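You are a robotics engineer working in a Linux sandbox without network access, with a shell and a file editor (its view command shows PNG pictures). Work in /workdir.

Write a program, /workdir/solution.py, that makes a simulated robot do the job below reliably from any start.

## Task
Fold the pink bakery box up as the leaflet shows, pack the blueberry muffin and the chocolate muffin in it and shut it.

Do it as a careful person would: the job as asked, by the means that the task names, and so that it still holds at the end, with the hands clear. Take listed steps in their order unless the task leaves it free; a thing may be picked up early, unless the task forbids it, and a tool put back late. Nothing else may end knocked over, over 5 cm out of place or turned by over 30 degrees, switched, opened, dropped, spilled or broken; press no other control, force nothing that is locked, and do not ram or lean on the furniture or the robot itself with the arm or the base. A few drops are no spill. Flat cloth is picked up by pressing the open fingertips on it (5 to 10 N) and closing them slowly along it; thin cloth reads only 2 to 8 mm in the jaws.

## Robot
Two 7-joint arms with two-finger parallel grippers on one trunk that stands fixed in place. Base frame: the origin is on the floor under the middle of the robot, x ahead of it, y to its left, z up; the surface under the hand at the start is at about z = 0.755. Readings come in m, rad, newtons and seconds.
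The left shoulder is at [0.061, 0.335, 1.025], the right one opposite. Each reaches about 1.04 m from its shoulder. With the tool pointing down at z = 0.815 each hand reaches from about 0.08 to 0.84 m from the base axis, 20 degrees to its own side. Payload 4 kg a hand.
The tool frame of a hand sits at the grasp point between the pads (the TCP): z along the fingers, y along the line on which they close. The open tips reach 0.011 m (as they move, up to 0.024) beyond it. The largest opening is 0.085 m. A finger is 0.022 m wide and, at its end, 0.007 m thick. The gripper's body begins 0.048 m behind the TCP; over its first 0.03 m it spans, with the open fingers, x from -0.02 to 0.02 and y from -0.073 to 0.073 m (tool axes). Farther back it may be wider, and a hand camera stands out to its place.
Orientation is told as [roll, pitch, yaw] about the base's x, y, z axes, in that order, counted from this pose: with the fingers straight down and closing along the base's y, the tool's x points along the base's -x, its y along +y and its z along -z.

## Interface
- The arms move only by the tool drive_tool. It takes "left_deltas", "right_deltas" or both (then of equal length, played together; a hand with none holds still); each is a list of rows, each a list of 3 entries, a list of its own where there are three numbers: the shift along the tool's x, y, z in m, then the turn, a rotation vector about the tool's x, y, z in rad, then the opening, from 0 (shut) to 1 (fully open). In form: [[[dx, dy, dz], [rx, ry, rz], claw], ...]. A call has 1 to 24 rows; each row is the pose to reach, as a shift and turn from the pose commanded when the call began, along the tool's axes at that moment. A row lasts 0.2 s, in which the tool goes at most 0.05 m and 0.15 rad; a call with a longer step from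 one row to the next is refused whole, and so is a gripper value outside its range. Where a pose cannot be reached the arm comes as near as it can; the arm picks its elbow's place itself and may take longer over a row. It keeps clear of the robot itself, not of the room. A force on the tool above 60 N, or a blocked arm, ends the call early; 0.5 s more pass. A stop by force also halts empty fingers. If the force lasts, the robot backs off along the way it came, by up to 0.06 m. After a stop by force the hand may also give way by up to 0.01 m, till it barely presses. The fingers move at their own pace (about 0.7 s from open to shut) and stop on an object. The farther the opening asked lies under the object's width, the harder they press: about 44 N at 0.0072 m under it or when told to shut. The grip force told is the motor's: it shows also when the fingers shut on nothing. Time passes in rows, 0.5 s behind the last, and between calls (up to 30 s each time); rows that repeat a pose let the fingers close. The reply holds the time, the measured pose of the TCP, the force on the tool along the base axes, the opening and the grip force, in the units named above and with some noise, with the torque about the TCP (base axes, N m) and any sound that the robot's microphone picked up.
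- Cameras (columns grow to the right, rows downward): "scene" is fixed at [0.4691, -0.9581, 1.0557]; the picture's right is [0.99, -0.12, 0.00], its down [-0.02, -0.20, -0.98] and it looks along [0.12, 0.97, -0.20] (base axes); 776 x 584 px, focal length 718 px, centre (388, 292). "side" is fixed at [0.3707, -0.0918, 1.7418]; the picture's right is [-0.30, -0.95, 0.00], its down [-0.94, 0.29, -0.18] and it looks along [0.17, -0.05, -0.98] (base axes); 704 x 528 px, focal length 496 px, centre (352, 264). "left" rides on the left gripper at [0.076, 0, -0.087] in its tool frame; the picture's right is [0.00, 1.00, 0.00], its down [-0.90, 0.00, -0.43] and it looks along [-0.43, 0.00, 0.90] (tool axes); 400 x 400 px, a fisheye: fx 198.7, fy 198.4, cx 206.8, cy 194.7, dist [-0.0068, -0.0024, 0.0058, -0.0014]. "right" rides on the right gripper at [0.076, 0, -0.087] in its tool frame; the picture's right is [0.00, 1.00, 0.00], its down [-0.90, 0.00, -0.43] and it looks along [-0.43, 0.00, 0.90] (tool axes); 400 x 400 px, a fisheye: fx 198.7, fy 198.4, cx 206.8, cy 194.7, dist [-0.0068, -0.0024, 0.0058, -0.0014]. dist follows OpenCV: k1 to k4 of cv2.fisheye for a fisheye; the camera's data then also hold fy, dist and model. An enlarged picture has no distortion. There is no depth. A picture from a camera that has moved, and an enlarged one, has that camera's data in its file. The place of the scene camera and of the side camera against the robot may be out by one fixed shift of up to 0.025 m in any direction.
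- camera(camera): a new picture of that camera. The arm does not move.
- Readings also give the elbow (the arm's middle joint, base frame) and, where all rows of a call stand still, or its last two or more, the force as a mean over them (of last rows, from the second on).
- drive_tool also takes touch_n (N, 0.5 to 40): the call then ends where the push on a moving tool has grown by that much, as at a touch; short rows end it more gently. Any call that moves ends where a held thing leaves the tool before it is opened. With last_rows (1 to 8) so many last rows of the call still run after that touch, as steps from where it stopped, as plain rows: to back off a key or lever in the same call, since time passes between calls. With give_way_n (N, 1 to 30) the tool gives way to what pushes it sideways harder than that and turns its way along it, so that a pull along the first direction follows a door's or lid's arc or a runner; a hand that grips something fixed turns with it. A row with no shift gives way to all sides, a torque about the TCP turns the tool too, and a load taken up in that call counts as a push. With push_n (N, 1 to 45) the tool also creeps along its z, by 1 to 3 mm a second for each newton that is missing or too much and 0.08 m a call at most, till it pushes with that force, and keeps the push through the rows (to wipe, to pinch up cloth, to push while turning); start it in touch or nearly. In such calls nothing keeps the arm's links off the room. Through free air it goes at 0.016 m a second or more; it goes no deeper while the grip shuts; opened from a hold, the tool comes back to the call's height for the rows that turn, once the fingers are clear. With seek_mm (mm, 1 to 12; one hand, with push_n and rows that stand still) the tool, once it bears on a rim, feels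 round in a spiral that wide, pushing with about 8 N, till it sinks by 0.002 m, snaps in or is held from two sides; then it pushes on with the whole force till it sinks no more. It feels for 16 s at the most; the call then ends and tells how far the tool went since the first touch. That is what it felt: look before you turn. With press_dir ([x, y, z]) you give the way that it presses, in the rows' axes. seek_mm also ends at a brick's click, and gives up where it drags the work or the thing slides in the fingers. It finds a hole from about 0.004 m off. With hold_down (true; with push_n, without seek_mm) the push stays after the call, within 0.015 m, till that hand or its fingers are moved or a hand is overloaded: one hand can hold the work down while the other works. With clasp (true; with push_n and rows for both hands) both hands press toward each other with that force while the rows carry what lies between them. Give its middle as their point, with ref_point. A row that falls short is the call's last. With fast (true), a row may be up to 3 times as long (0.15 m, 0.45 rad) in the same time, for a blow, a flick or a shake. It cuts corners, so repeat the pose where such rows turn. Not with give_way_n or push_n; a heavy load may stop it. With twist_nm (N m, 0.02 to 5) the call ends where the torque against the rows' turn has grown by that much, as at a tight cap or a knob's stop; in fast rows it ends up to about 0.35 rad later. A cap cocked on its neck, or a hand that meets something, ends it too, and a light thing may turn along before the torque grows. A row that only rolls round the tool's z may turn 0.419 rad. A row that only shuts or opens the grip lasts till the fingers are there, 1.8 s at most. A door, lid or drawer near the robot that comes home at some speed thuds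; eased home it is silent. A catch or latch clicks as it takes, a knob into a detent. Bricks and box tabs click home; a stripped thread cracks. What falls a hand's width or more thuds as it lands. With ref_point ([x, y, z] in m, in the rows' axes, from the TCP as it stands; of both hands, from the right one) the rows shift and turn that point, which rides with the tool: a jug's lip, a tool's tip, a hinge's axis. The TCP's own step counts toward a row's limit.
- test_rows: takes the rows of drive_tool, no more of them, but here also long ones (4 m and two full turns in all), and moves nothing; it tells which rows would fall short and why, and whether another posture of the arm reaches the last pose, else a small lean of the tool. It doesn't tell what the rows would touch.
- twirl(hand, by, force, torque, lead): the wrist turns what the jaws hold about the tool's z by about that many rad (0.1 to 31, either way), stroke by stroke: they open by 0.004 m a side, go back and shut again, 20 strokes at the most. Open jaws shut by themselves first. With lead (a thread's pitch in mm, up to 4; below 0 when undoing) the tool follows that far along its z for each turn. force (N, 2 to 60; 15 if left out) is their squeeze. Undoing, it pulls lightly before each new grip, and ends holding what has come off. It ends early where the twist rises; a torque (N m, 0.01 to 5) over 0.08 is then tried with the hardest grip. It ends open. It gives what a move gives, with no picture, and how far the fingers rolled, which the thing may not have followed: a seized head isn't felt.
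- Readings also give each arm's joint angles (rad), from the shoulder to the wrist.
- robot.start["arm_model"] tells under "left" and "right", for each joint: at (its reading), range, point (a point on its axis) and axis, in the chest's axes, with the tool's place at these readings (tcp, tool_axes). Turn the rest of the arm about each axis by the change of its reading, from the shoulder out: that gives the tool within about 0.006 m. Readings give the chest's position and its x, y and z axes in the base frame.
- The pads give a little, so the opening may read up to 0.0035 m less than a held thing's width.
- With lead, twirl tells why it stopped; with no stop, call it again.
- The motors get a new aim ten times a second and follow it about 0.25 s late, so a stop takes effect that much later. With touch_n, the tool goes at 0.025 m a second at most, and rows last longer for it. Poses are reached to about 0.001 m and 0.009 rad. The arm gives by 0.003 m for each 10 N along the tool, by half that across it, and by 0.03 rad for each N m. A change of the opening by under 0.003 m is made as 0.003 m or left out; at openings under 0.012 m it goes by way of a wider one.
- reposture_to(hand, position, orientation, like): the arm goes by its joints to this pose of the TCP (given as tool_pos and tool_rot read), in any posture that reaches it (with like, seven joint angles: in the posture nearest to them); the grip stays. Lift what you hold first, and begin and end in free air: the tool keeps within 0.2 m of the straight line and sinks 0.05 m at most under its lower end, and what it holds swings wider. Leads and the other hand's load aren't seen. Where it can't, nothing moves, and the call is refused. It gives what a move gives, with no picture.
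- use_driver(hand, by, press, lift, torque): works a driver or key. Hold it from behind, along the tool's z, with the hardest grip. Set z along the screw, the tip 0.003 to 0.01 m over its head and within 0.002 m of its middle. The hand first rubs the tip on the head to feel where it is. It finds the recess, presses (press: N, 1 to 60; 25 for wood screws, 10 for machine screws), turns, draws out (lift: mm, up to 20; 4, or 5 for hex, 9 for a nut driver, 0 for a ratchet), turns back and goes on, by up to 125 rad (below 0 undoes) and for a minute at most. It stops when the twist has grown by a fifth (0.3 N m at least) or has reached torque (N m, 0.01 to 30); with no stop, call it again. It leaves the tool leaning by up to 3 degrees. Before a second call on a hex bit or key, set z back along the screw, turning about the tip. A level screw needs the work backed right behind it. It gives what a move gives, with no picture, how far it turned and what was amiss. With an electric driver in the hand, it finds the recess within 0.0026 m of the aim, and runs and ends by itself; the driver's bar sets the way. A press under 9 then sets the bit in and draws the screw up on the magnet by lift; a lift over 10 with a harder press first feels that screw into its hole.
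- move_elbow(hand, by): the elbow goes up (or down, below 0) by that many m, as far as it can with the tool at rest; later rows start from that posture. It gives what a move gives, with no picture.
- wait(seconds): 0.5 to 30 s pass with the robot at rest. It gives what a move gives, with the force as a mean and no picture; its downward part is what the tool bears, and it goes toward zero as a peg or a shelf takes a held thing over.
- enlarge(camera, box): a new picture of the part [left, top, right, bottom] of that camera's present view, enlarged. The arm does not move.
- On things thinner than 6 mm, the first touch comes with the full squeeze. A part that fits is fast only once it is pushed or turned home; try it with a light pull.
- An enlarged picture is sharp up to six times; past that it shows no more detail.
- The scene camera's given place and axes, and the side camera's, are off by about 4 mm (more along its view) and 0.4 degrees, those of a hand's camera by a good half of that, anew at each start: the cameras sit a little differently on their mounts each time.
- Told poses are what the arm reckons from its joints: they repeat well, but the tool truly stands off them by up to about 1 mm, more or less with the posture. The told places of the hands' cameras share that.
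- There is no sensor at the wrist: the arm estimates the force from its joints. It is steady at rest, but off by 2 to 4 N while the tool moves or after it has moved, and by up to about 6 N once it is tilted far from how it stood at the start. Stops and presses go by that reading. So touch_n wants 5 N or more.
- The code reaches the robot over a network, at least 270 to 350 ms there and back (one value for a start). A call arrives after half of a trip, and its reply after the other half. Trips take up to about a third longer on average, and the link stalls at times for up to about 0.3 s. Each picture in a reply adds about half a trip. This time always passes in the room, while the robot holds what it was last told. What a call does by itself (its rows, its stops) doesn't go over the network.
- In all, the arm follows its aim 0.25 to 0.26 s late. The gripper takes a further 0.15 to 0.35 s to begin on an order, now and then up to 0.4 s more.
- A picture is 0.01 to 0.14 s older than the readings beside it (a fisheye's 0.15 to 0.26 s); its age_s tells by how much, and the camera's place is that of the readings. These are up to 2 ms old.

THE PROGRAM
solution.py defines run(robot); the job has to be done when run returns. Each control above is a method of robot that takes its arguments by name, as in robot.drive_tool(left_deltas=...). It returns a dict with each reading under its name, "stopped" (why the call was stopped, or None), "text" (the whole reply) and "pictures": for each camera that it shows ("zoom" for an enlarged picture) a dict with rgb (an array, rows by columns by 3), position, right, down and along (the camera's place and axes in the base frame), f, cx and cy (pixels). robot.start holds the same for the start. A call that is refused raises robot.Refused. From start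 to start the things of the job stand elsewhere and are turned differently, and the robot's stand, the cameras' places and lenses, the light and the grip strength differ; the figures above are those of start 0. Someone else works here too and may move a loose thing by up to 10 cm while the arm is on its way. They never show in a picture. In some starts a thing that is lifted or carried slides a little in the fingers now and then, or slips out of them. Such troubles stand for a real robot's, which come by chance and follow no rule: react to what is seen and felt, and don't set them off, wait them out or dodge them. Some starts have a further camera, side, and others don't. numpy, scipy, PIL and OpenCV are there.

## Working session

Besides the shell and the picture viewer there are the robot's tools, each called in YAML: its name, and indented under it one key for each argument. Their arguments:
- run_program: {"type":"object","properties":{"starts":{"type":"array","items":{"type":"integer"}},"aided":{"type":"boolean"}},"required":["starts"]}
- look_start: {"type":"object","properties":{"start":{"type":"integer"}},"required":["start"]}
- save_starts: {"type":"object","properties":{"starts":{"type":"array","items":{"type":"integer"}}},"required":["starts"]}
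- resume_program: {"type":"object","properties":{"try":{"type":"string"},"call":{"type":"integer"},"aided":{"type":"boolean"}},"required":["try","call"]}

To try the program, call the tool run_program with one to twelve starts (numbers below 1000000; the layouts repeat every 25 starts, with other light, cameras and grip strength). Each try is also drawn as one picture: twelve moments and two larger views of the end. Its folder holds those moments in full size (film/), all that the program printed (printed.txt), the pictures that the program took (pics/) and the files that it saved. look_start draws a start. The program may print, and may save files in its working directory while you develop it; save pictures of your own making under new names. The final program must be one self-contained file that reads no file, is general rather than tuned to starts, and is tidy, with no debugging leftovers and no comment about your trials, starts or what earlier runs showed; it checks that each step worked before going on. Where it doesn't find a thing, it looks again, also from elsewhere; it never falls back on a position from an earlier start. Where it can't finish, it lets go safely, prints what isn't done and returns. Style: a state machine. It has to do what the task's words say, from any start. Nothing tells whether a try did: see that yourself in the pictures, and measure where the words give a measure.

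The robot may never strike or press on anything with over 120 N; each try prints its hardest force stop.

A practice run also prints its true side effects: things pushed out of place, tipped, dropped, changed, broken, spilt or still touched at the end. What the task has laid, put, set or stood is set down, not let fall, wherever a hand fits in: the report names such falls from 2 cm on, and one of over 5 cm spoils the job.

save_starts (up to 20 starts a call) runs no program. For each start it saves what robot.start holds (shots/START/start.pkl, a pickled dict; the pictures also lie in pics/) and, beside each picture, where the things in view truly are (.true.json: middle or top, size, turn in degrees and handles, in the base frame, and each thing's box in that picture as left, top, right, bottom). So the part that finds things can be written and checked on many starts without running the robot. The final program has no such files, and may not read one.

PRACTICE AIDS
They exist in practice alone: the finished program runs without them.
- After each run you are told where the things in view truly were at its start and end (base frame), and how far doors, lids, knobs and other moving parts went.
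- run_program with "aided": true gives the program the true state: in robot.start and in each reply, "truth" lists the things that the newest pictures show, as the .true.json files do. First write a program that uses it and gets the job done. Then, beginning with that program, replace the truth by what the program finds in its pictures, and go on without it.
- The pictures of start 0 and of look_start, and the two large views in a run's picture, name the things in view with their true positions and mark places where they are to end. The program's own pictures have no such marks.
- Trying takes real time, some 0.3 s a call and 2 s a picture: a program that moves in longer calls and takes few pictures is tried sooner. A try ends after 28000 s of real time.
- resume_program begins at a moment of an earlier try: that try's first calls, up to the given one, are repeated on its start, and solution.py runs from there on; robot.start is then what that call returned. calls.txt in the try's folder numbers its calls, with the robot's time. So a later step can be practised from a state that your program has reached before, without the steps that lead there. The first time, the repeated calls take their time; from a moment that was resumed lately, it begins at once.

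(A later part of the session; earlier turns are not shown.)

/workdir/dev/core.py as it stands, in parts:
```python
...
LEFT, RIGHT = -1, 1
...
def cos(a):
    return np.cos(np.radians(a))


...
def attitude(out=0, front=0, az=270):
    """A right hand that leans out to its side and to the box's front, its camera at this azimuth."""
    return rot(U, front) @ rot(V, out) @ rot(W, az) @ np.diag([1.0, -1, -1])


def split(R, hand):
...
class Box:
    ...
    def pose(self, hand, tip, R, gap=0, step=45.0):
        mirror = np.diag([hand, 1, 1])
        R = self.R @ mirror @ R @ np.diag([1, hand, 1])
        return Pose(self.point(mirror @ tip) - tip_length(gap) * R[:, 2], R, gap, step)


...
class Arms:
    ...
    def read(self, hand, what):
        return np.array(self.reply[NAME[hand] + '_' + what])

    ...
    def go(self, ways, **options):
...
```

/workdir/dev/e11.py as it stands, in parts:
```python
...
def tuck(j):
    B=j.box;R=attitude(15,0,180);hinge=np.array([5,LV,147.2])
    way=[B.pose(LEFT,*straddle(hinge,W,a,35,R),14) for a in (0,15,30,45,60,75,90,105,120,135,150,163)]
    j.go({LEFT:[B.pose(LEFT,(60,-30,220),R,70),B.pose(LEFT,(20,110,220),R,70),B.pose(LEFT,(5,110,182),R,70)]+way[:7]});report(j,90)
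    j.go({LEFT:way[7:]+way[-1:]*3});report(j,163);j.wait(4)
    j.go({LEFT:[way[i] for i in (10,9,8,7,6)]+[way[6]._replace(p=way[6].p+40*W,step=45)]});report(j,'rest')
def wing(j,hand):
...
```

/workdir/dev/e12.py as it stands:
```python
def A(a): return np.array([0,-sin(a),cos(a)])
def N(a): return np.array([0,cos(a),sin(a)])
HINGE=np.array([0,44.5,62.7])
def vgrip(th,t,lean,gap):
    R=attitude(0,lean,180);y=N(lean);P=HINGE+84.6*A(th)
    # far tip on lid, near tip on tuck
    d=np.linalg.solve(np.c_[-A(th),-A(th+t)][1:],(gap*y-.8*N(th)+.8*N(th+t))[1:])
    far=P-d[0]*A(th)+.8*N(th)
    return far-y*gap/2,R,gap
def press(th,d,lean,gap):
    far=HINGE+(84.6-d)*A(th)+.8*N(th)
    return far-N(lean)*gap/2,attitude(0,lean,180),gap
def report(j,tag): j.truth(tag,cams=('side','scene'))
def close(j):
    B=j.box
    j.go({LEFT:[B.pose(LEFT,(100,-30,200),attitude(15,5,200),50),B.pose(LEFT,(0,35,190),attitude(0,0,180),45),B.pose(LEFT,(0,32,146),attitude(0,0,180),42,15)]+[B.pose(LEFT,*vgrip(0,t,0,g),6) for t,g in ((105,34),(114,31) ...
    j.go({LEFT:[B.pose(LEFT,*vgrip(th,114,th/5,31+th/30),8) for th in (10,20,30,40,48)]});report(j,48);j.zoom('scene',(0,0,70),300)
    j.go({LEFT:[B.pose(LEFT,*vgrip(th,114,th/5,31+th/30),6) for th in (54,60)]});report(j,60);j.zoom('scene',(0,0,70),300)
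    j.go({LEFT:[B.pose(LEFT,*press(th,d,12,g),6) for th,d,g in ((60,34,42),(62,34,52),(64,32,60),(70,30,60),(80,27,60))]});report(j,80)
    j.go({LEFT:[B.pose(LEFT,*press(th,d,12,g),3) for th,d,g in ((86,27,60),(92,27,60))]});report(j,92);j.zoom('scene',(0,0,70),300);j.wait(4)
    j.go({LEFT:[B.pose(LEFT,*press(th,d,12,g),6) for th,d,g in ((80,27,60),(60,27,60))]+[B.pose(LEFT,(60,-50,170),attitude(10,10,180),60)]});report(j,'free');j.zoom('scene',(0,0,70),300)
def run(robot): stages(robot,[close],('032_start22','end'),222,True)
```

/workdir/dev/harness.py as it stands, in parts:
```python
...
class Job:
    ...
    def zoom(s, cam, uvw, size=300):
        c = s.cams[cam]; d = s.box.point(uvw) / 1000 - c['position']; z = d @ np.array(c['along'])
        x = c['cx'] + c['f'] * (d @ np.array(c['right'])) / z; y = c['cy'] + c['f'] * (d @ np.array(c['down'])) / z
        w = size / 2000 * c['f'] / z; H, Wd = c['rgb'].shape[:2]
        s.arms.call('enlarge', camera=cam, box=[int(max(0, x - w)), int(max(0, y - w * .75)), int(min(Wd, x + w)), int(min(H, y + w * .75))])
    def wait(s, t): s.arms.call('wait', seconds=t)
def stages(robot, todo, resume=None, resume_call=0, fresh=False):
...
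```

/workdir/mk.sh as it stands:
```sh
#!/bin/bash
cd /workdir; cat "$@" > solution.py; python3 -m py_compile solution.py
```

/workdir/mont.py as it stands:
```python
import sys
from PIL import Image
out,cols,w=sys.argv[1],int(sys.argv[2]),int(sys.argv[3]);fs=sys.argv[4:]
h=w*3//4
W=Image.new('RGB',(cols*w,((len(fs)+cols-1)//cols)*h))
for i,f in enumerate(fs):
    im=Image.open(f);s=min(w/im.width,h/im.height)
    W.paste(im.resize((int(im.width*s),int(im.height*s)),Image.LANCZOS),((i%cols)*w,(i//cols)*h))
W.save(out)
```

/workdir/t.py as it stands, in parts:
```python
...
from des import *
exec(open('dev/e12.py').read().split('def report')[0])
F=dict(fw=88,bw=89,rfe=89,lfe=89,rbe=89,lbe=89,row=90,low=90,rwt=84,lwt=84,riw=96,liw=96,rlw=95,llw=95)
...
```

resume_program:
  try: "032_start22"
  call: 222
  aided: true

```text
start 22: the program ran to its end; ended at 459 s after 23 calls; force stops 0; side effects: none; picture: runs/034_start22/film.png
truly, at the start (base frame, m): pink bakery box middle [0.506, -0.135, 0.756], turned -91.0 degrees; blueberry muffin middle [0.478, 0.162, 0.787], turned 84.0 degrees; pink bakery box inside top [0.51, -0.135, 0.757], turned -91.0 degrees; chocolate muffin middle [0.577, 0.152, 0.787], turned 124.0 degrees; muffin board middle [0.528, 0.157, 0.761], turned -96.0 degrees; pink bakery box right outer wall middle [0.505, -0.242, 0.756], turned to -0.0 degrees (shut 90.0, open 0.0); pink bakery box right wall top middle [0.504, -0.275, 0.756], turned to -0.0 degrees (shut 90.0, open 0.0); pink bakery box right front ear middle [0.432, -0.226, 0.756], turned to -0.0 degrees (shut 90.0, open 0.0); pink bakery box right inner wall middle [0.504, -0.308, 0.756], turned to -0.0 degrees (shut 90.0, open 0.0); pink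 bakery box right back ear middle [0.577, -0.228, 0.756], turned to 0.0 degrees (shut 90.0, open 0.0); pink bakery box front wall middle [0.432, -0.134, 0.756], turned to 0.0 degrees (shut 90.0, open 0.0); pink bakery box left inner wall middle [0.508, 0.038, 0.756], turned to -0.0 degrees (shut 90.0, open 0.0); pink bakery box back wall middle [0.58, -0.136, 0.756], turned to -0.0 degrees (shut 90.0, open 0.0); pink bakery box right lid wing middle [0.653, -0.227, 0.756], turned to 0.0 degrees (shut 90.0, open 0.0); pink bakery box left wall top middle [0.507, 0.005, 0.756], turned to -0.0 degrees (shut 90.0, open 0.0); pink bakery box lid middle [0.654, -0.137, 0.756], turned to -0.0 degrees (shut 90.0, open 0.0)
truly, at the end (base frame, m): pink bakery box middle [0.401, -0.152, 0.756], turned -94.0 degrees; blueberry muffin middle [0.352, 0.165, 0.778], turned 93.0 degrees; chocolate muffin middle [0.417, -0.124, 0.777], turned 124.0 degrees; pink bakery box tuck flap middle [0.361, -0.149, 0.839], turned to 98.4 degrees (shut 90.0, open 0.0); pink bakery box left lid wing middle [0.4, -0.086, 0.822], turned to 96.0 degrees (shut 90.0, open 0.0); pink bakery box lid middle [0.407, -0.152, 0.841], turned to 55.6 degrees (shut 90.0, open 0.0); pink bakery box left wall top middle [0.406, -0.078, 0.818], turned to 84.1 degrees (shut 90.0, open 0.0); pink bakery box left front ear middle [0.375, -0.076, 0.788], turned to 89.3 degrees (shut 90.0, open 0.0); pink bakery box left inner wall middle [0.406, -0.081, 0.788], turned to 95.2 degrees (shut 90.0, open 0.0); pink bakery box left outer wall middle [0.406, -0.076, 0.787], turned to 89.6 degrees (shut 90.0, open 0.0); pink bakery box front wall middle [0.352, -0.148, 0.786], turned to 79.2 degrees (shut 90.0, open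 0.0); pink bakery box right wall top middle [0.396, -0.225, 0.818], turned to 83.0 degrees (shut 90.0, open 0.0); pink bakery box right lid wing middle [0.391, -0.217, 0.822], turned to 94.2 degrees (shut 90.0, open 0.0); pink bakery box back wall middle [0.443, -0.155, 0.787], turned to 91.2 degrees (shut 90.0, open 0.0); pink bakery box right outer wall middle [0.395, -0.228, 0.787], turned to 89.6 degrees (shut 90.0, open 0.0); pink bakery box right inner wall middle [0.396, -0.222, 0.788], turned to 96.3 degrees (shut 90.0, open 0.0)
truly, parts that move: pink bakery box right outer wall turns from 90 (shut) to 0 (open) degrees: -0 at the start, -0 to 89.6 on the way, 89.6 at the end; pink bakery box right wall top turns from 90 (shut) to 0 (open) degrees: -0 at the start, -0 to 83 on the way, 83 at the end; pink bakery box right front ear turns from 90 (shut) to 0 (open) degrees: -0 at the start, -0 to 89.3 on the way, 89.3 at the end; pink bakery box right inner wall turns from 90 (shut) to 0 (open) degrees: -0 at the start, -0 to 96.4 on the way, 96.3 at the end; pink bakery box right back ear turns from 90 (shut) to 0 (open) degrees: 0 at the start, 0 to 0 on the way, 0 at the end; pink bakery box front wall turns from 90 (shut) to 0 (open) degrees: 0 at the start, 0 to 87.5 on the way, 79.2 at the end; pink bakery box left inner wall turns from 90 (shut) to 0 (open) degrees: -0 at the start, -0 to 95.2 on the way, 95.2 at the end; pink bakery box back wall turns from 90 (shut) to 0 (open) degrees: -0 at the start, -0 to 91.2 on the way, 91.2 at the end
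== close call 222 t 428.9
[225] 0 bw=89 fw=88 l=3 lbe=89 liw=95 llw=96 low=90 lwt=84 riw=96 rlw=94 row=90 rwt=83 tf=114 | [0. 0. 1.] (-93.0, 0) F [ 0.4 -0.2 -0.3] [ 2.4 -1.1 -0.4]
[228] 48 bw=91 fw=88 l=47 lfe=89 liw=95 llw=96 lwt=84 rfe=89 riw=96 rlw=94 row=90 rwt=83 tf=114 | [-0.1  2.   1. ] (-93.0, 0) F [-0.6  0.   0.8] [ 2.9 -1.2 -1.6]
[232] 60 bw=91 fw=88 l=58 lfe=89 liw=95 llw=96 lwt=84 rfe=89 riw=96 rlw=94 row=90 rwt=83 tf=114 | [-0.1  2.   1. ] (-93.0, 0) F [2.1 0.9 0.9] [ 2.8 -1.  -1.4]
[236] 80 bw=91 fw=82 l=76 lfe=89 liw=95 llw=96 lwt=84 rfe=89 riw=96 rlw=94 row=90 rwt=83 tf=98 | [-0.6 -8.   1. ] (-94.0, 0) F [ 2.  -1.1  1.8] [ 2.6 -1.3 -1.4]
[239] 92 bw=91 fw=82 l=91 lfe=89 liw=95 llw=96 lwt=84 rfe=89 riw=96 rlw=94 row=90 rwt=83 tf=96 | [-0.6 -8.   1. ] (-94.0, 0) F [0.3 0.5 1.2] [ 2.8 -1.1 -1.5]
[244] free bw=91 fw=79 l=56 lfe=89 liw=95 llw=96 low=90 lwt=84 riw=96 rlw=94 row=90 rwt=83 tf=98 | [-0.6 -8.   1. ] (-94.0, 0) F [ 1.2  0.2 -2.1] [ 3.3 -0.2 -2.3]
== end call 245 t 457.3
```

```bash
cd /workdir; grep -rh "heard" runs/*/printed.txt | sort | uniq -c | head; grep -rn -i "click" runs/*/printed.txt runs/*/calls.txt | head; ls pics | head -50; ls runs/034_start22/pics | tail -30; tail -12 runs/034_start22/calls.txt | cut -c1-200
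```

```text
      1   TXT 150 ['heard: thud', 'stopped in row 5 (left hand): the held thing left the tool; the commanded pose is now the measured one']
blank.png
leaf.png
m.png
m2.png
m_scene0.png
m_scene1.png
m_scene2.png
m_side0.png
m_side1.png
m_side2.png
r.png
top.png
277_scene.json
277_scene.png
279_side.json
279_side.png
280_scene.json
280_scene.png
281_zoom.json
281_zoom.png
283_side.json
283_side.png
284_scene.json
284_scene.png
285_zoom.json
285_zoom.png
287_side.json
287_side.png
288_scene.json
288_scene.png
290_side.json
290_side.png
291_scene.json
291_scene.png
292_zoom.json
292_zoom.png
295_side.json
295_side.png
296_scene.json
296_scene.png
297_zoom.json
297_zoom.png
234 445.3 s drive_tool
235 445.6 s camera
236 446.1 s camera
237 448.2 s drive_tool
238 448.6 s camera
239 449.0 s camera
240 449.5 s enlarge
241 454.5 s wait
242 457.3 s drive_tool
243 457.6 s camera
244 458.1 s camera
245 458.6 s enlarge
```

View /workdir/pics/leaf.png

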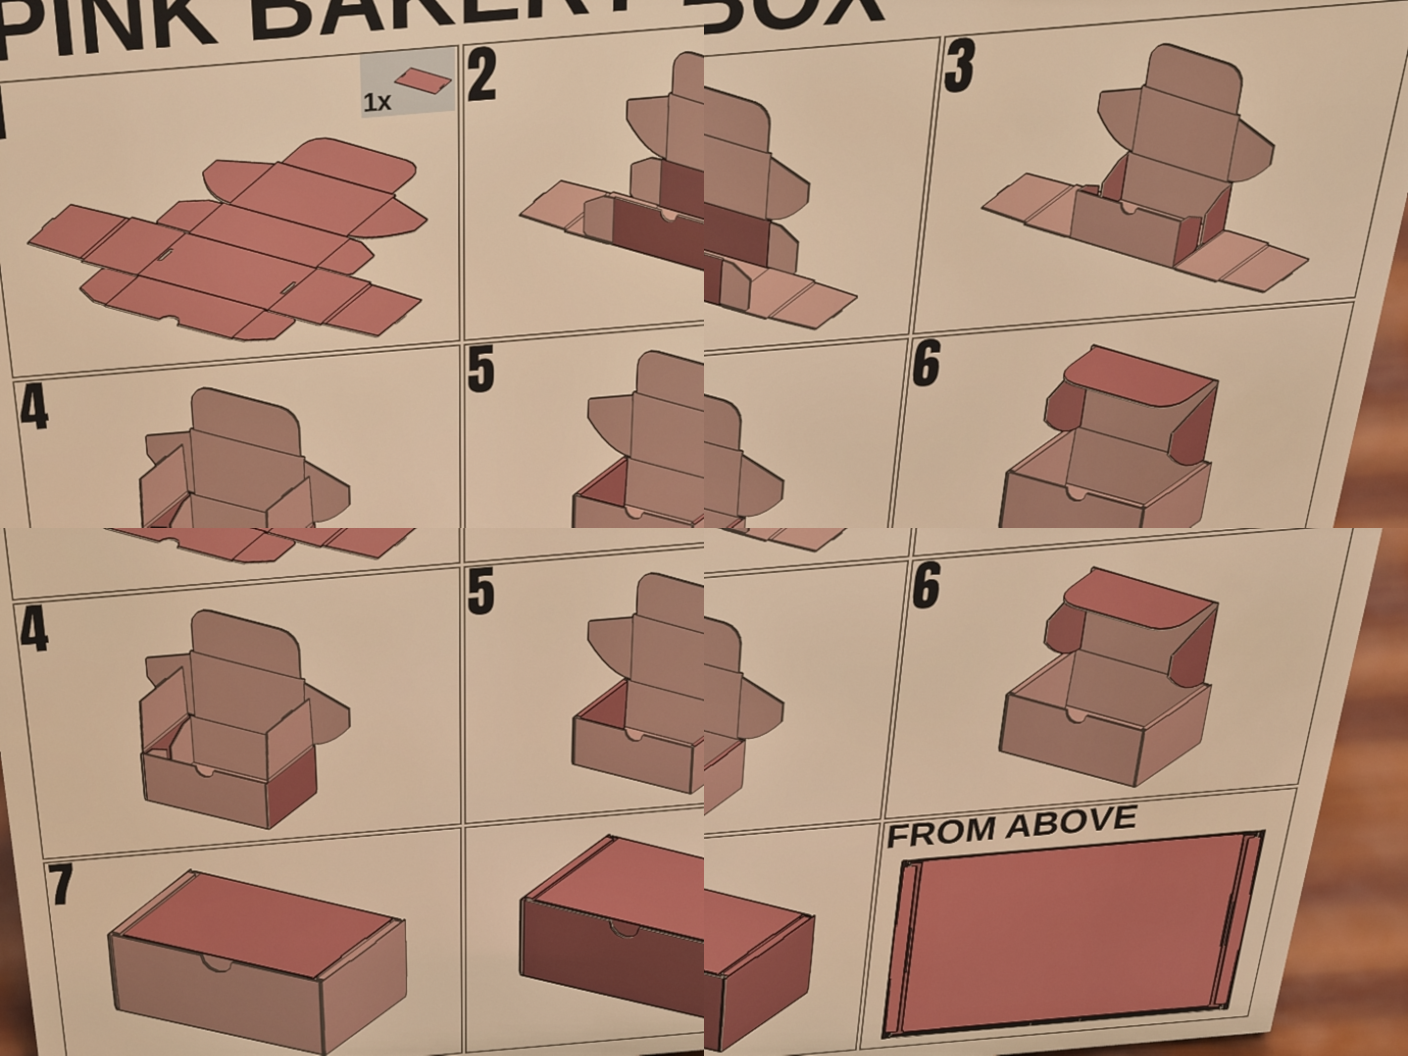

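View /workdir/pics/blank.png

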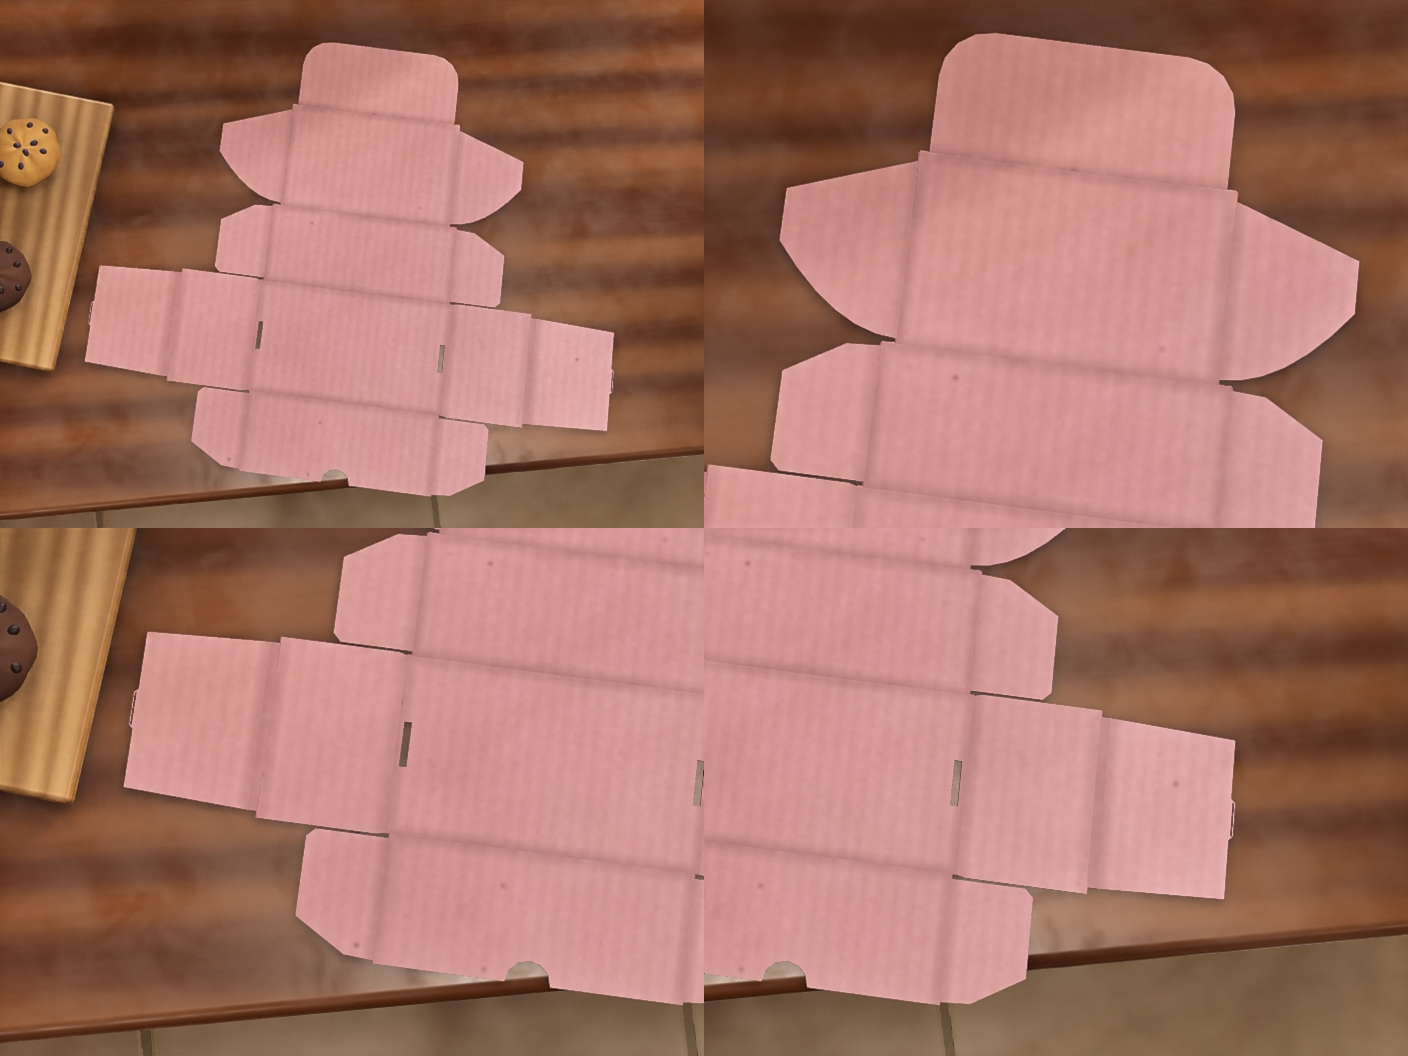

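```bash
cd /workdir; python mont.py pics/m.png 2 640 runs/034_start22/pics/{281,285,292,297}_zoom.png
```

```text
(no output)
```

View /workdir/pics/m.png

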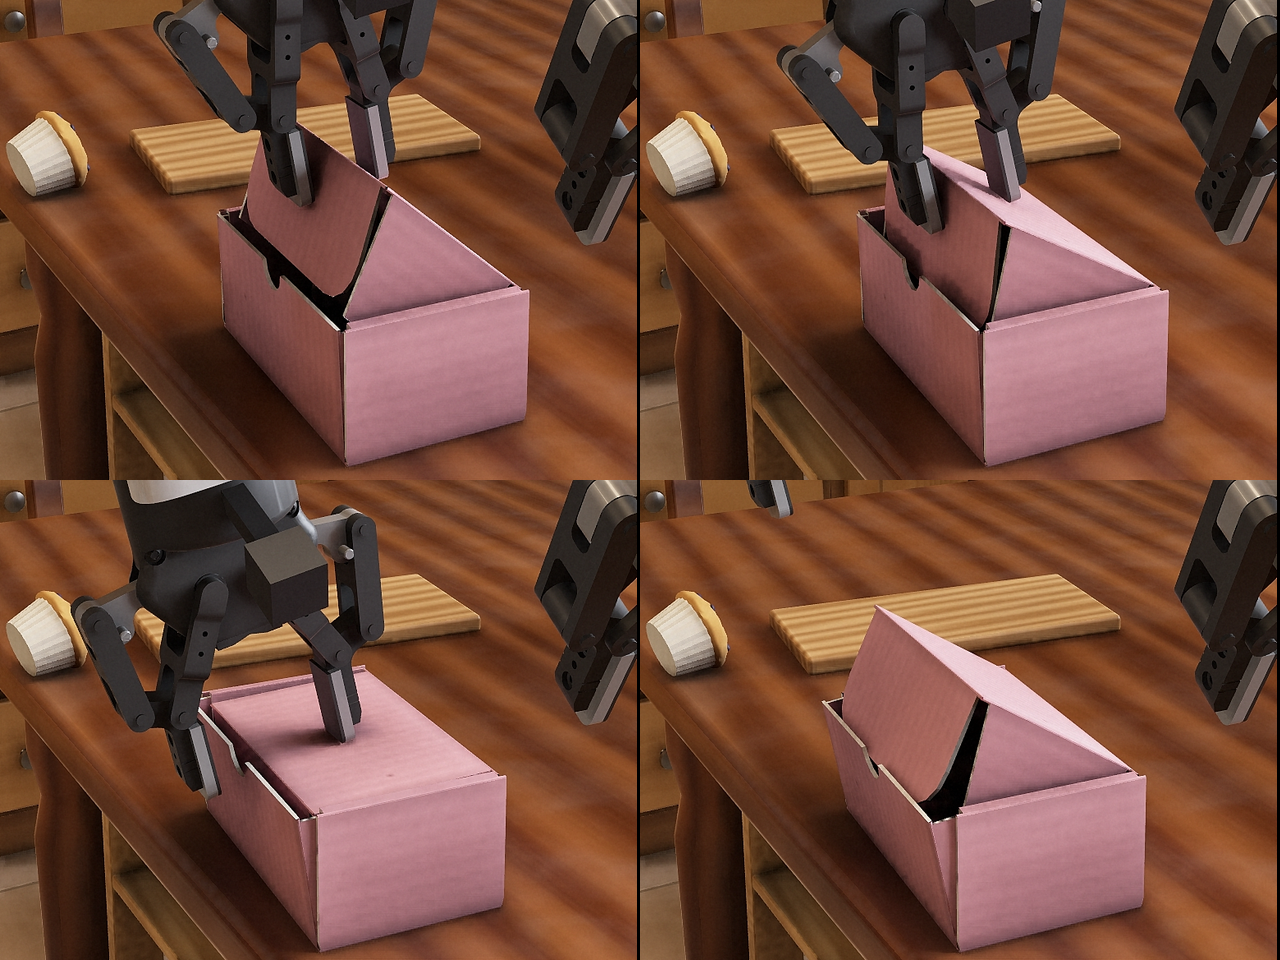

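```bash
cd /workdir; python - <<'E'
s=open('dev/e12.py').read().split('def close')[0]
s+='''
def latch(j):
    j.box=B=Box(401,-152,-94)
    j.go({LEFT:[B.pose(LEFT,*press(th,d,12,g),3) for th,d,g in ((94,35,60),(96,35,60),(96,35,54),(96,35,48),(96,35,44),(96,35,41),(96,35,38),(96,35,38),(96,35,38))]});report(j,'pushed');j.zoom('scene',(0,0,50),240);j.wait(15);report(j,'waited')
    j.go({LEFT:[B.pose(LEFT,*press(th,d,12,g),6) for th,d,g in ((96,35,50),(96,35,50),(96,35,50),(96,35,50),(80,35,50),(60,35,50))]+[B.pose(LEFT,(60,-30,170),attitude(10,10,180),60)]});report(j,'free');j.zoom('scene',(0,0,70),300)
def run(robot): stages(robot,[latch],('032_start22','end'),239,True)
'''
open('dev/e13.py','w').write(s)
E
./mk.sh dev/core.py dev/harness.py dev/e13.py
```

```text
(no output)
```

resume_program:
  try: "034_start22"
  call: 239
  aided: true

```text
start 22: the program ran to its end; ended at 476 s after 11 calls; force stops 0; side effects: none; picture: runs/035_start22/film.png
truly, at the start (base frame, m): pink bakery box middle [0.506, -0.135, 0.756], turned -91.0 degrees; blueberry muffin middle [0.478, 0.162, 0.787], turned 84.0 degrees; pink bakery box inside top [0.51, -0.135, 0.757], turned -91.0 degrees; chocolate muffin middle [0.577, 0.152, 0.787], turned 124.0 degrees; muffin board middle [0.528, 0.157, 0.761], turned -96.0 degrees; pink bakery box right outer wall middle [0.505, -0.242, 0.756], turned to -0.0 degrees (shut 90.0, open 0.0); pink bakery box right wall top middle [0.504, -0.275, 0.756], turned to -0.0 degrees (shut 90.0, open 0.0); pink bakery box right front ear middle [0.432, -0.226, 0.756], turned to -0.0 degrees (shut 90.0, open 0.0); pink bakery box right inner wall middle [0.504, -0.308, 0.756], turned to -0.0 degrees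 (shut 90.0, open 0.0); pink bakery box right back ear middle [0.577, -0.228, 0.756], turned to 0.0 degrees (shut 90.0, open 0.0); pink bakery box front wall middle [0.432, -0.134, 0.756], turned to 0.0 degrees (shut 90.0, open 0.0); pink bakery box left inner wall middle [0.508, 0.038, 0.756], turned to -0.0 degrees (shut 90.0, open 0.0); pink bakery box back wall middle [0.58, -0.136, 0.756], turned to -0.0 degrees (shut 90.0, open 0.0); pink bakery box right lid wing middle [0.653, -0.227, 0.756], turned to 0.0 degrees (shut 90.0, open 0.0); pink bakery box left wall top middle [0.507, 0.005, 0.756], turned to -0.0 degrees (shut 90.0, open 0.0); pink bakery box lid middle [0.654, -0.137, 0.756], turned to -0.0 degrees (shut 90.0, open 0.0)
truly, at the end (base frame, m): pink bakery box middle [0.402, -0.152, 0.756], turned -94.0 degrees; blueberry muffin middle [0.352, 0.165, 0.778], turned 93.0 degrees; chocolate muffin middle [0.418, -0.124, 0.777], turned 124.0 degrees; pink bakery box tuck flap middle [0.361, -0.149, 0.835], turned to 99.4 degrees (shut 90.0, open 0.0); pink bakery box left lid wing middle [0.401, -0.086, 0.82], turned to 96.0 degrees (shut 90.0, open 0.0); pink bakery box lid middle [0.407, -0.152, 0.839], turned to 58.4 degrees (shut 90.0, open 0.0); pink bakery box left wall top middle [0.407, -0.078, 0.818], turned to 84.1 degrees (shut 90.0, open 0.0); pink bakery box left front ear middle [0.377, -0.076, 0.788], turned to 89.4 degrees (shut 90.0, open 0.0); pink bakery box left inner wall middle [0.407, -0.081, 0.788], turned to 95.2 degrees (shut 90.0, open 0.0); pink bakery box left outer wall middle [0.407, -0.076, 0.787], turned to 89.6 degrees (shut 90.0, open 0.0); pink bakery box front wall middle [0.353, -0.148, 0.786], turned to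 79.5 degrees (shut 90.0, open 0.0); pink bakery box right wall top middle [0.396, -0.225, 0.818], turned to 83.0 degrees (shut 90.0, open 0.0); pink bakery box right lid wing middle [0.391, -0.217, 0.82], turned to 94.2 degrees (shut 90.0, open 0.0); pink bakery box back wall middle [0.444, -0.155, 0.787], turned to 91.2 degrees (shut 90.0, open 0.0); pink bakery box right outer wall middle [0.396, -0.227, 0.787], turned to 89.6 degrees (shut 90.0, open 0.0); pink bakery box right inner wall middle [0.397, -0.222, 0.788], turned to 96.3 degrees (shut 90.0, open 0.0)
truly, parts that move: pink bakery box right outer wall turns from 90 (shut) to 0 (open) degrees: -0 at the start, -0 to 89.6 on the way, 89.6 at the end; pink bakery box right wall top turns from 90 (shut) to 0 (open) degrees: -0 at the start, -0 to 83 on the way, 83 at the end; pink bakery box right front ear turns from 90 (shut) to 0 (open) degrees: -0 at the start, -0 to 89.4 on the way, 89.4 at the end; pink bakery box right inner wall turns from 90 (shut) to 0 (open) degrees: -0 at the start, -0 to 96.4 on the way, 96.3 at the end; pink bakery box right back ear turns from 90 (shut) to 0 (open) degrees: 0 at the start, 0 to 0 on the way, 0 at the end; pink bakery box front wall turns from 90 (shut) to 0 (open) degrees: 0 at the start, 0 to 89.5 on the way, 79.5 at the end; pink bakery box left inner wall turns from 90 (shut) to 0 (open) degrees: -0 at the start, -0 to 95.2 on the way, 95.2 at the end; pink bakery box back wall turns from 90 (shut) to 0 (open) degrees: -0 at the start, -0 to 91.2 on the way, 91.2 at the end
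== latch call 239 t 449.0
[242] pushed bw=91 fw=89 l=92 lfe=89 liw=95 llw=96 low=90 lwt=84 rfe=89 riw=96 rlw=94 row=90 rwt=83 tf=96 | [0. 0. 1.] (-94.0, 0) F [-2.5 -0.7  3.7] [ 2.7 -1.1 -1.5]
[246] waited bw=91 fw=90 l=92 lfe=89 liw=95 llw=96 low=90 lwt=84 riw=96 rlw=94 row=90 rwt=83 tf=97 | [0. 0. 1.] (-94.0, 0) F [-1.7 -0.6  4.5] [ 2.6 -1.1 -1.3]
[249] free bw=91 fw=80 l=58 lfe=89 liw=95 llw=96 low=90 lwt=84 riw=96 rlw=94 row=90 rwt=83 tf=99 | [-0.1  1.   1. ] (-94.0, 0) F [ 0.3 -0.7 -3.3] [ 3.4 -1.7 -0.3]
== end call 250 t 474.1
```

```bash
cd /workdir; python - <<'E'
s=open('dev/e11.py').read().split('def run')[0]
s=s.replace("""for a in (0,15,30,45,60,75,90,105,120,135,150,163)]
    j.go({LEFT:[B.pose(LEFT,(60,-30,220)""","""for a in (0,15,30,45,60,75,90,105,112)]
    j.go({LEFT:[B.pose(LEFT,(60,-30,220)""")
s=s.replace("""report(j,163);j.wait(4)
    j.go({LEFT:[way[i] for i in (10,9,8,7,6)]+[way[6]._replace(p=way[6].p+40*W,step=45)]})""","""report(j,112);j.wait(2)
    j.go({LEFT:[way[i] for i in (7,6,5,4,3)]+[way[3]._replace(p=way[3].p+50*W,step=45)]})""")
s+=open('dev/e12.py').read().split('def report')[0]
s+='''
def close(j):
    B=j.box
    def on(th,t,d,lean):
        P=HINGE+84.6*A(th);near=P+d*A(th+t)+.8*N(th+t);y=N(lean)
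        if t<90: near=near+7*cos(th+t-lean)*0*y
        gap=((P+.8*N(th)-near)@N(th))/(y@N(th)) if t>90 else (P+.8*y-near)@y
        return B.pose(LEFT,near+y*gap/2,attitude(0,lean,180),gap,7)
    j.go({LEFT:[B.pose(LEFT,(100,-10,220),attitude(15,5,200),50),B.pose(LEFT,(0,36,210),attitude(0,0,180),31),on(0,55,33,0)._replace(p=on(0,55,33,0).p+8*W,step=20)]+[on(0,t,33,0) for t in (60,70,80,90)]});report(j,'t90')
    j.go({LEFT:[on(0,t,33,0) for t in (100,108,113)]});report(j,0)
    j.go({LEFT:[B.pose(LEFT,*vgrip(th,113,th/5,31+th/30),8) for th in (10,20,30,40,48,54,60)]});report(j,60);j.zoom('scene',(0,0,70),300)
    j.go({LEFT:[B.pose(LEFT,*press(th,d,12,g),6) for th,d,g in ((60,34,42),(62,34,52),(64,34,66),(70,34,72),(80,34,72))]});report(j,80);j.zoom('scene',(0,0,70),300)
    j.go({LEFT:[B.pose(LEFT,*press(th,34,12,72),3) for th in (86,92,96)]});report(j,92);j.zoom('scene',(0,0,70),300)
    j.go({LEFT:[B.pose(LEFT,*press(96,34,12,g),3) for g in (64,56,48,42,38,36,36,36)]});report(j,'pushed');j.wait(4)
    j.go({LEFT:[B.pose(LEFT,*press(th,34,12,50),6) for th in (96,96,96,96,80,60)]+[B.pose(LEFT,(60,-30,170),attitude(10,10,180),60)]});report(j,'free');j.wait(20);report(j,'later');j.zoom('scene',(0,0,50),260)
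def run(robot): stages(robot,[tuck,wing_left,wing_right,close],('032_start22','tuck'),179)
'''
open('dev/e14.py','w').write(s)
E
./mk.sh dev/core.py dev/harness.py dev/e14.py; grep -n "def tuck" -A7 dev/e14.py
```

```text
24:def tuck(j):
25-    B=j.box;R=attitude(15,0,180);hinge=np.array([5,LV,147.2])
26-    way=[B.pose(LEFT,*straddle(hinge,W,a,35,R),14) for a in (0,15,30,45,60,75,90,105,112)]
27-    j.go({LEFT:[B.pose(LEFT,(60,-30,220),R,70),B.pose(LEFT,(20,110,220),R,70),B.pose(LEFT,(5,110,182),R,70)]+way[:7]});report(j,90)
28-    j.go({LEFT:way[7:]+way[-1:]*3});report(j,112);j.wait(2)
29-    j.go({LEFT:[way[i] for i in (7,6,5,4,3)]+[way[3]._replace(p=way[3].p+50*W,step=45)]});report(j,'rest')
30-def wing(j,hand):
31-    B=j.box;R=attitude(75,0,180);hinge=np.array([67.6,LV,110])
```

resume_program:
  try: "032_start22"
  call: 179
  aided: true

```text
start 22: the program ran to its end; ended at 485 s after 72 calls; force stops 0; side effects: none; picture: runs/036_start22/film.png
truly, at the start (base frame, m): pink bakery box middle [0.506, -0.135, 0.756], turned -91.0 degrees; blueberry muffin middle [0.478, 0.162, 0.787], turned 84.0 degrees; pink bakery box inside top [0.51, -0.135, 0.757], turned -91.0 degrees; chocolate muffin middle [0.577, 0.152, 0.787], turned 124.0 degrees; muffin board middle [0.528, 0.157, 0.761], turned -96.0 degrees; pink bakery box right outer wall middle [0.505, -0.242, 0.756], turned to -0.0 degrees (shut 90.0, open 0.0); pink bakery box right wall top middle [0.504, -0.275, 0.756], turned to -0.0 degrees (shut 90.0, open 0.0); pink bakery box right front ear middle [0.432, -0.226, 0.756], turned to -0.0 degrees (shut 90.0, open 0.0); pink bakery box right inner wall middle [0.504, -0.308, 0.756], turned to -0.0 degrees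 (shut 90.0, open 0.0); pink bakery box right back ear middle [0.577, -0.228, 0.756], turned to 0.0 degrees (shut 90.0, open 0.0); pink bakery box front wall middle [0.432, -0.134, 0.756], turned to 0.0 degrees (shut 90.0, open 0.0); pink bakery box left inner wall middle [0.508, 0.038, 0.756], turned to -0.0 degrees (shut 90.0, open 0.0); pink bakery box back wall middle [0.58, -0.136, 0.756], turned to -0.0 degrees (shut 90.0, open 0.0); pink bakery box right lid wing middle [0.653, -0.227, 0.756], turned to 0.0 degrees (shut 90.0, open 0.0); pink bakery box left wall top middle [0.507, 0.005, 0.756], turned to -0.0 degrees (shut 90.0, open 0.0); pink bakery box lid middle [0.654, -0.137, 0.756], turned to -0.0 degrees (shut 90.0, open 0.0)
truly, at the end (base frame, m): pink bakery box middle [0.417, -0.152, 0.756], turned -93.0 degrees; blueberry muffin middle [0.352, 0.165, 0.778], turned 93.0 degrees; pink bakery box inside top [0.421, -0.153, 0.757], turned -93.0 degrees; chocolate muffin middle [0.43, -0.124, 0.777], turned 124.0 degrees; pink bakery box tuck flap middle [0.366, -0.149, 0.854], turned to 62.1 degrees (shut 90.0, open 0.0); pink bakery box left lid wing middle [0.416, -0.087, 0.824], turned to 95.5 degrees (shut 90.0, open 0.0); pink bakery box lid middle [0.425, -0.153, 0.842], turned to 53.5 degrees (shut 90.0, open 0.0); pink bakery box left wall top middle [0.422, -0.079, 0.818], turned to 84.0 degrees (shut 90.0, open 0.0); pink bakery box left front ear middle [0.397, -0.077, 0.785], turned to 89.4 degrees (shut 90.0, open 0.0); pink bakery box left inner wall middle [0.421, -0.082, 0.788], turned to 95.3 degrees (shut 90.0, open 0.0); pink bakery box left outer wall middle [0.422, -0.076, 0.787], turned to 89.6 degrees (shut 90.0, open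 0.0); pink bakery box front wall middle [0.374, -0.15, 0.787], turned to 91.2 degrees (shut 90.0, open 0.0); pink bakery box left back ear middle [0.446, -0.08, 0.785], turned to 89.4 degrees (shut 90.0, open 0.0); pink bakery box right wall top middle [0.413, -0.226, 0.818], turned to 83.2 degrees (shut 90.0, open 0.0); pink bakery box right lid wing middle [0.408, -0.217, 0.824], turned to 96.7 degrees (shut 90.0, open 0.0); pink bakery box back wall middle [0.46, -0.155, 0.787], turned to 91.2 degrees (shut 90.0, open 0.0)
truly, parts that move: pink bakery box right outer wall turns from 90 (shut) to 0 (open) degrees: -0 at the start, -0 to 89.6 on the way, 89.6 at the end; pink bakery box right wall top turns from 90 (shut) to 0 (open) degrees: -0 at the start, -0 to 83.2 on the way, 83.2 at the end; pink bakery box right front ear turns from 90 (shut) to 0 (open) degrees: -0 at the start, -0 to 89.4 on the way, 89.4 at the end; pink bakery box right inner wall turns from 90 (shut) to 0 (open) degrees: -0 at the start, -0 to 96.6 on the way, 96.1 at the end; pink bakery box right back ear turns from 90 (shut) to 0 (open) degrees: 0 at the start, 0 to 89.4 on the way, 89.3 at the end; pink bakery box front wall turns from 90 (shut) to 0 (open) degrees: 0 at the start, 0 to 91.3 on the way, 91.2 at the end; pink bakery box left inner wall turns from 90 (shut) to 0 (open) degrees: -0 at the start, -0 to 97.7 on the way, 95.3 at the end; pink bakery box back wall turns from 90 (shut) to 0 (open) degrees: -0 at the start, -0 to 91.3 on the way, 91.2 at the end
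lbe=89 liw=96 llw=163 lwt=83 rbe=89 rfe=89 riw=97 row=90 rwt=83 tf=65 | [0. 0. 1.] (-93.0, 0) F [-3.5  3.5 -2.8] [ 2.1 -3.4  2.1]
[200] rest bw=87 l=3 lbe=89 llw=96 lwt=83 rbe=89 rfe=89 riw=97 row=90 rwt=83 tf=65 | [0. 0. 1.] (-93.0, 0) F [-3.  -0.4 -1.8] [ 1.5 -2.   1.2]
[204] ('hold', 6.8) l=3 lbe=89 lfe=89 liw=97 llw=96 low=90 lwt=84 rbe=89 riw=96 row=90 rwt=83 | [-0.1  1.   1. ] (-93.0, 0) F [-0.2 -1.1 -2.1] [ 0.8 -2.8  1.7]
[207] unclamped bw=87 fw=88 l=1 lbe=89 lfe=89 liw=97 llw=96 low=90 lwt=84 rbe=89 rwt=83 | [-0.1  1.   1. ] (-93.0, 0) F [ 0.6 -1.1 -2.2] [ 1.9 -1.4 -1.1]
== wing_right call 207 t 402.4
[210] 60 fw=88 lbe=90 lfe=90 liw=96 llw=96 low=90 lwt=84 rbe=89 riw=96 rlw=43 row=90 rwt=83 | [0. 0. 2.] (-93.0, 1) F [ 0.1  2.1 -1. ] [ 1.1 -3.  -0.1]
[213] 163 fw=87 l=-1 lbe=89 lfe=89 liw=97 llw=96 low=90 lwt=84 rbe=89 rlw=164 rwt=83 tf=65 | [-0.1  1.   1. ] (-93.0, 0) F [ 0.7 -0.5 -1.6] [-1.  -1.  -1.4]
[217] rest bw=89 fw=87 lbe=89 lfe=89 liw=97 llw=96 low=90 lwt=84 rlw=97 rwt=83 tf=65 | [-0.1  1.   1. ] (-93.0, 0) F [ 0.1 -0.6 -1.2] [ 1.3 -0.2 -0.1]
[221] free bw=89 fw=87 lbe=89 lfe=89 liw=95 llw=96 low=90 lwt=84 rlw=97 rwt=83 tf=65 | [-0.1  1.   1. ] (-93.0, 0) F [-0.1 -0.4  0.5] [ 2.2 -1.3 -2.5]
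== close call 222 t 424.7
[225] t90 bw=89 fw=87 l=3 lbe=89 liw=95 llw=96 lwt=84 rbe=89 riw=96 rlw=97 rwt=83 tf=92 | [0. 0. 1.] (-93.0, 0) F [-0.1  0.9  0.7] [ 2.7 -2.  -1.3]
[228] 0 bw=89 fw=87 l=5 lbe=89 liw=95 llw=96 lwt=84 rbe=89 riw=96 rlw=97 rwt=83 tf=114 | [0. 0. 1.] (-93.0, 1) F [-0.1  0.6  1.7] [ 2.7 -2.1 -1.3]
[231] 60 bw=91 fw=72 l=63 lfe=89 liw=95 llw=96 lwt=84 rfe=89 riw=96 rlw=97 rwt=83 tf=93 | [0.5 9.  1. ] (-93.0, 0) F [0.7 0.  2.1] [ 2.1 -1.2 -1.9]
[235] 80 fw=72 l=79 lfe=89 liw=95 llw=96 low=90 lwt=84 rfe=89 riw=96 rlw=97 rwt=83 tf=46 | [-0.2  4.   1. ] (-93.0, 0) F [ 1.9 -0.5  2.7] [ 2.3 -1.3 -1.8]
[239] 92 fw=71 l=82 lfe=89 liw=95 llw=96 low=90 lwt=84 rfe=89 riw=96 rlw=97 rwt=83 tf=34 | [-0.2  4.   1. ] (-93.0, 0) F [-2.1  5.9 19.1] [ 2.3 -1.5 -1.7]
[243] pushed bw=91 fw=91 l=87 lfe=89 liw=95 llw=96 lwt=84 rfe=89 riw=96 rlw=97 rwt=83 tf=57 | [0.7 6.  1. ] (-93.0, 0) F [-4.1  4.  11.5] [-0.1 -1.7 -0.7]
[247] free bw=91 fw=91 l=54 lbe=89 lfe=89 liw=95 llw=96 low=90 lwt=84 rlw=97 rwt=83 tf=62 | [-1.4  7.9  1. ] (-93.0, 0) F [ 0.  -0.3 -1.4] [ 0.2 -2.7  0.3]
[250] later bw=91 fw=91 l=54 lbe=89 lfe=89 liw=95 llw=96 low=90 lwt=84 rlw=97 rwt=83 tf=62 | [-1.4  7.9  1. ] (-93.0, 0) F [-0.5 -0.2 -1.2] [-0.1 -2.9  0.2]
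== end call 251 t 483.0
```

```bash
cd /workdir; python mont.py pics/m.png 2 640 $(ls runs/036_start22/pics/*_zoom.png | tail -4)
```

```text
(no output)
```

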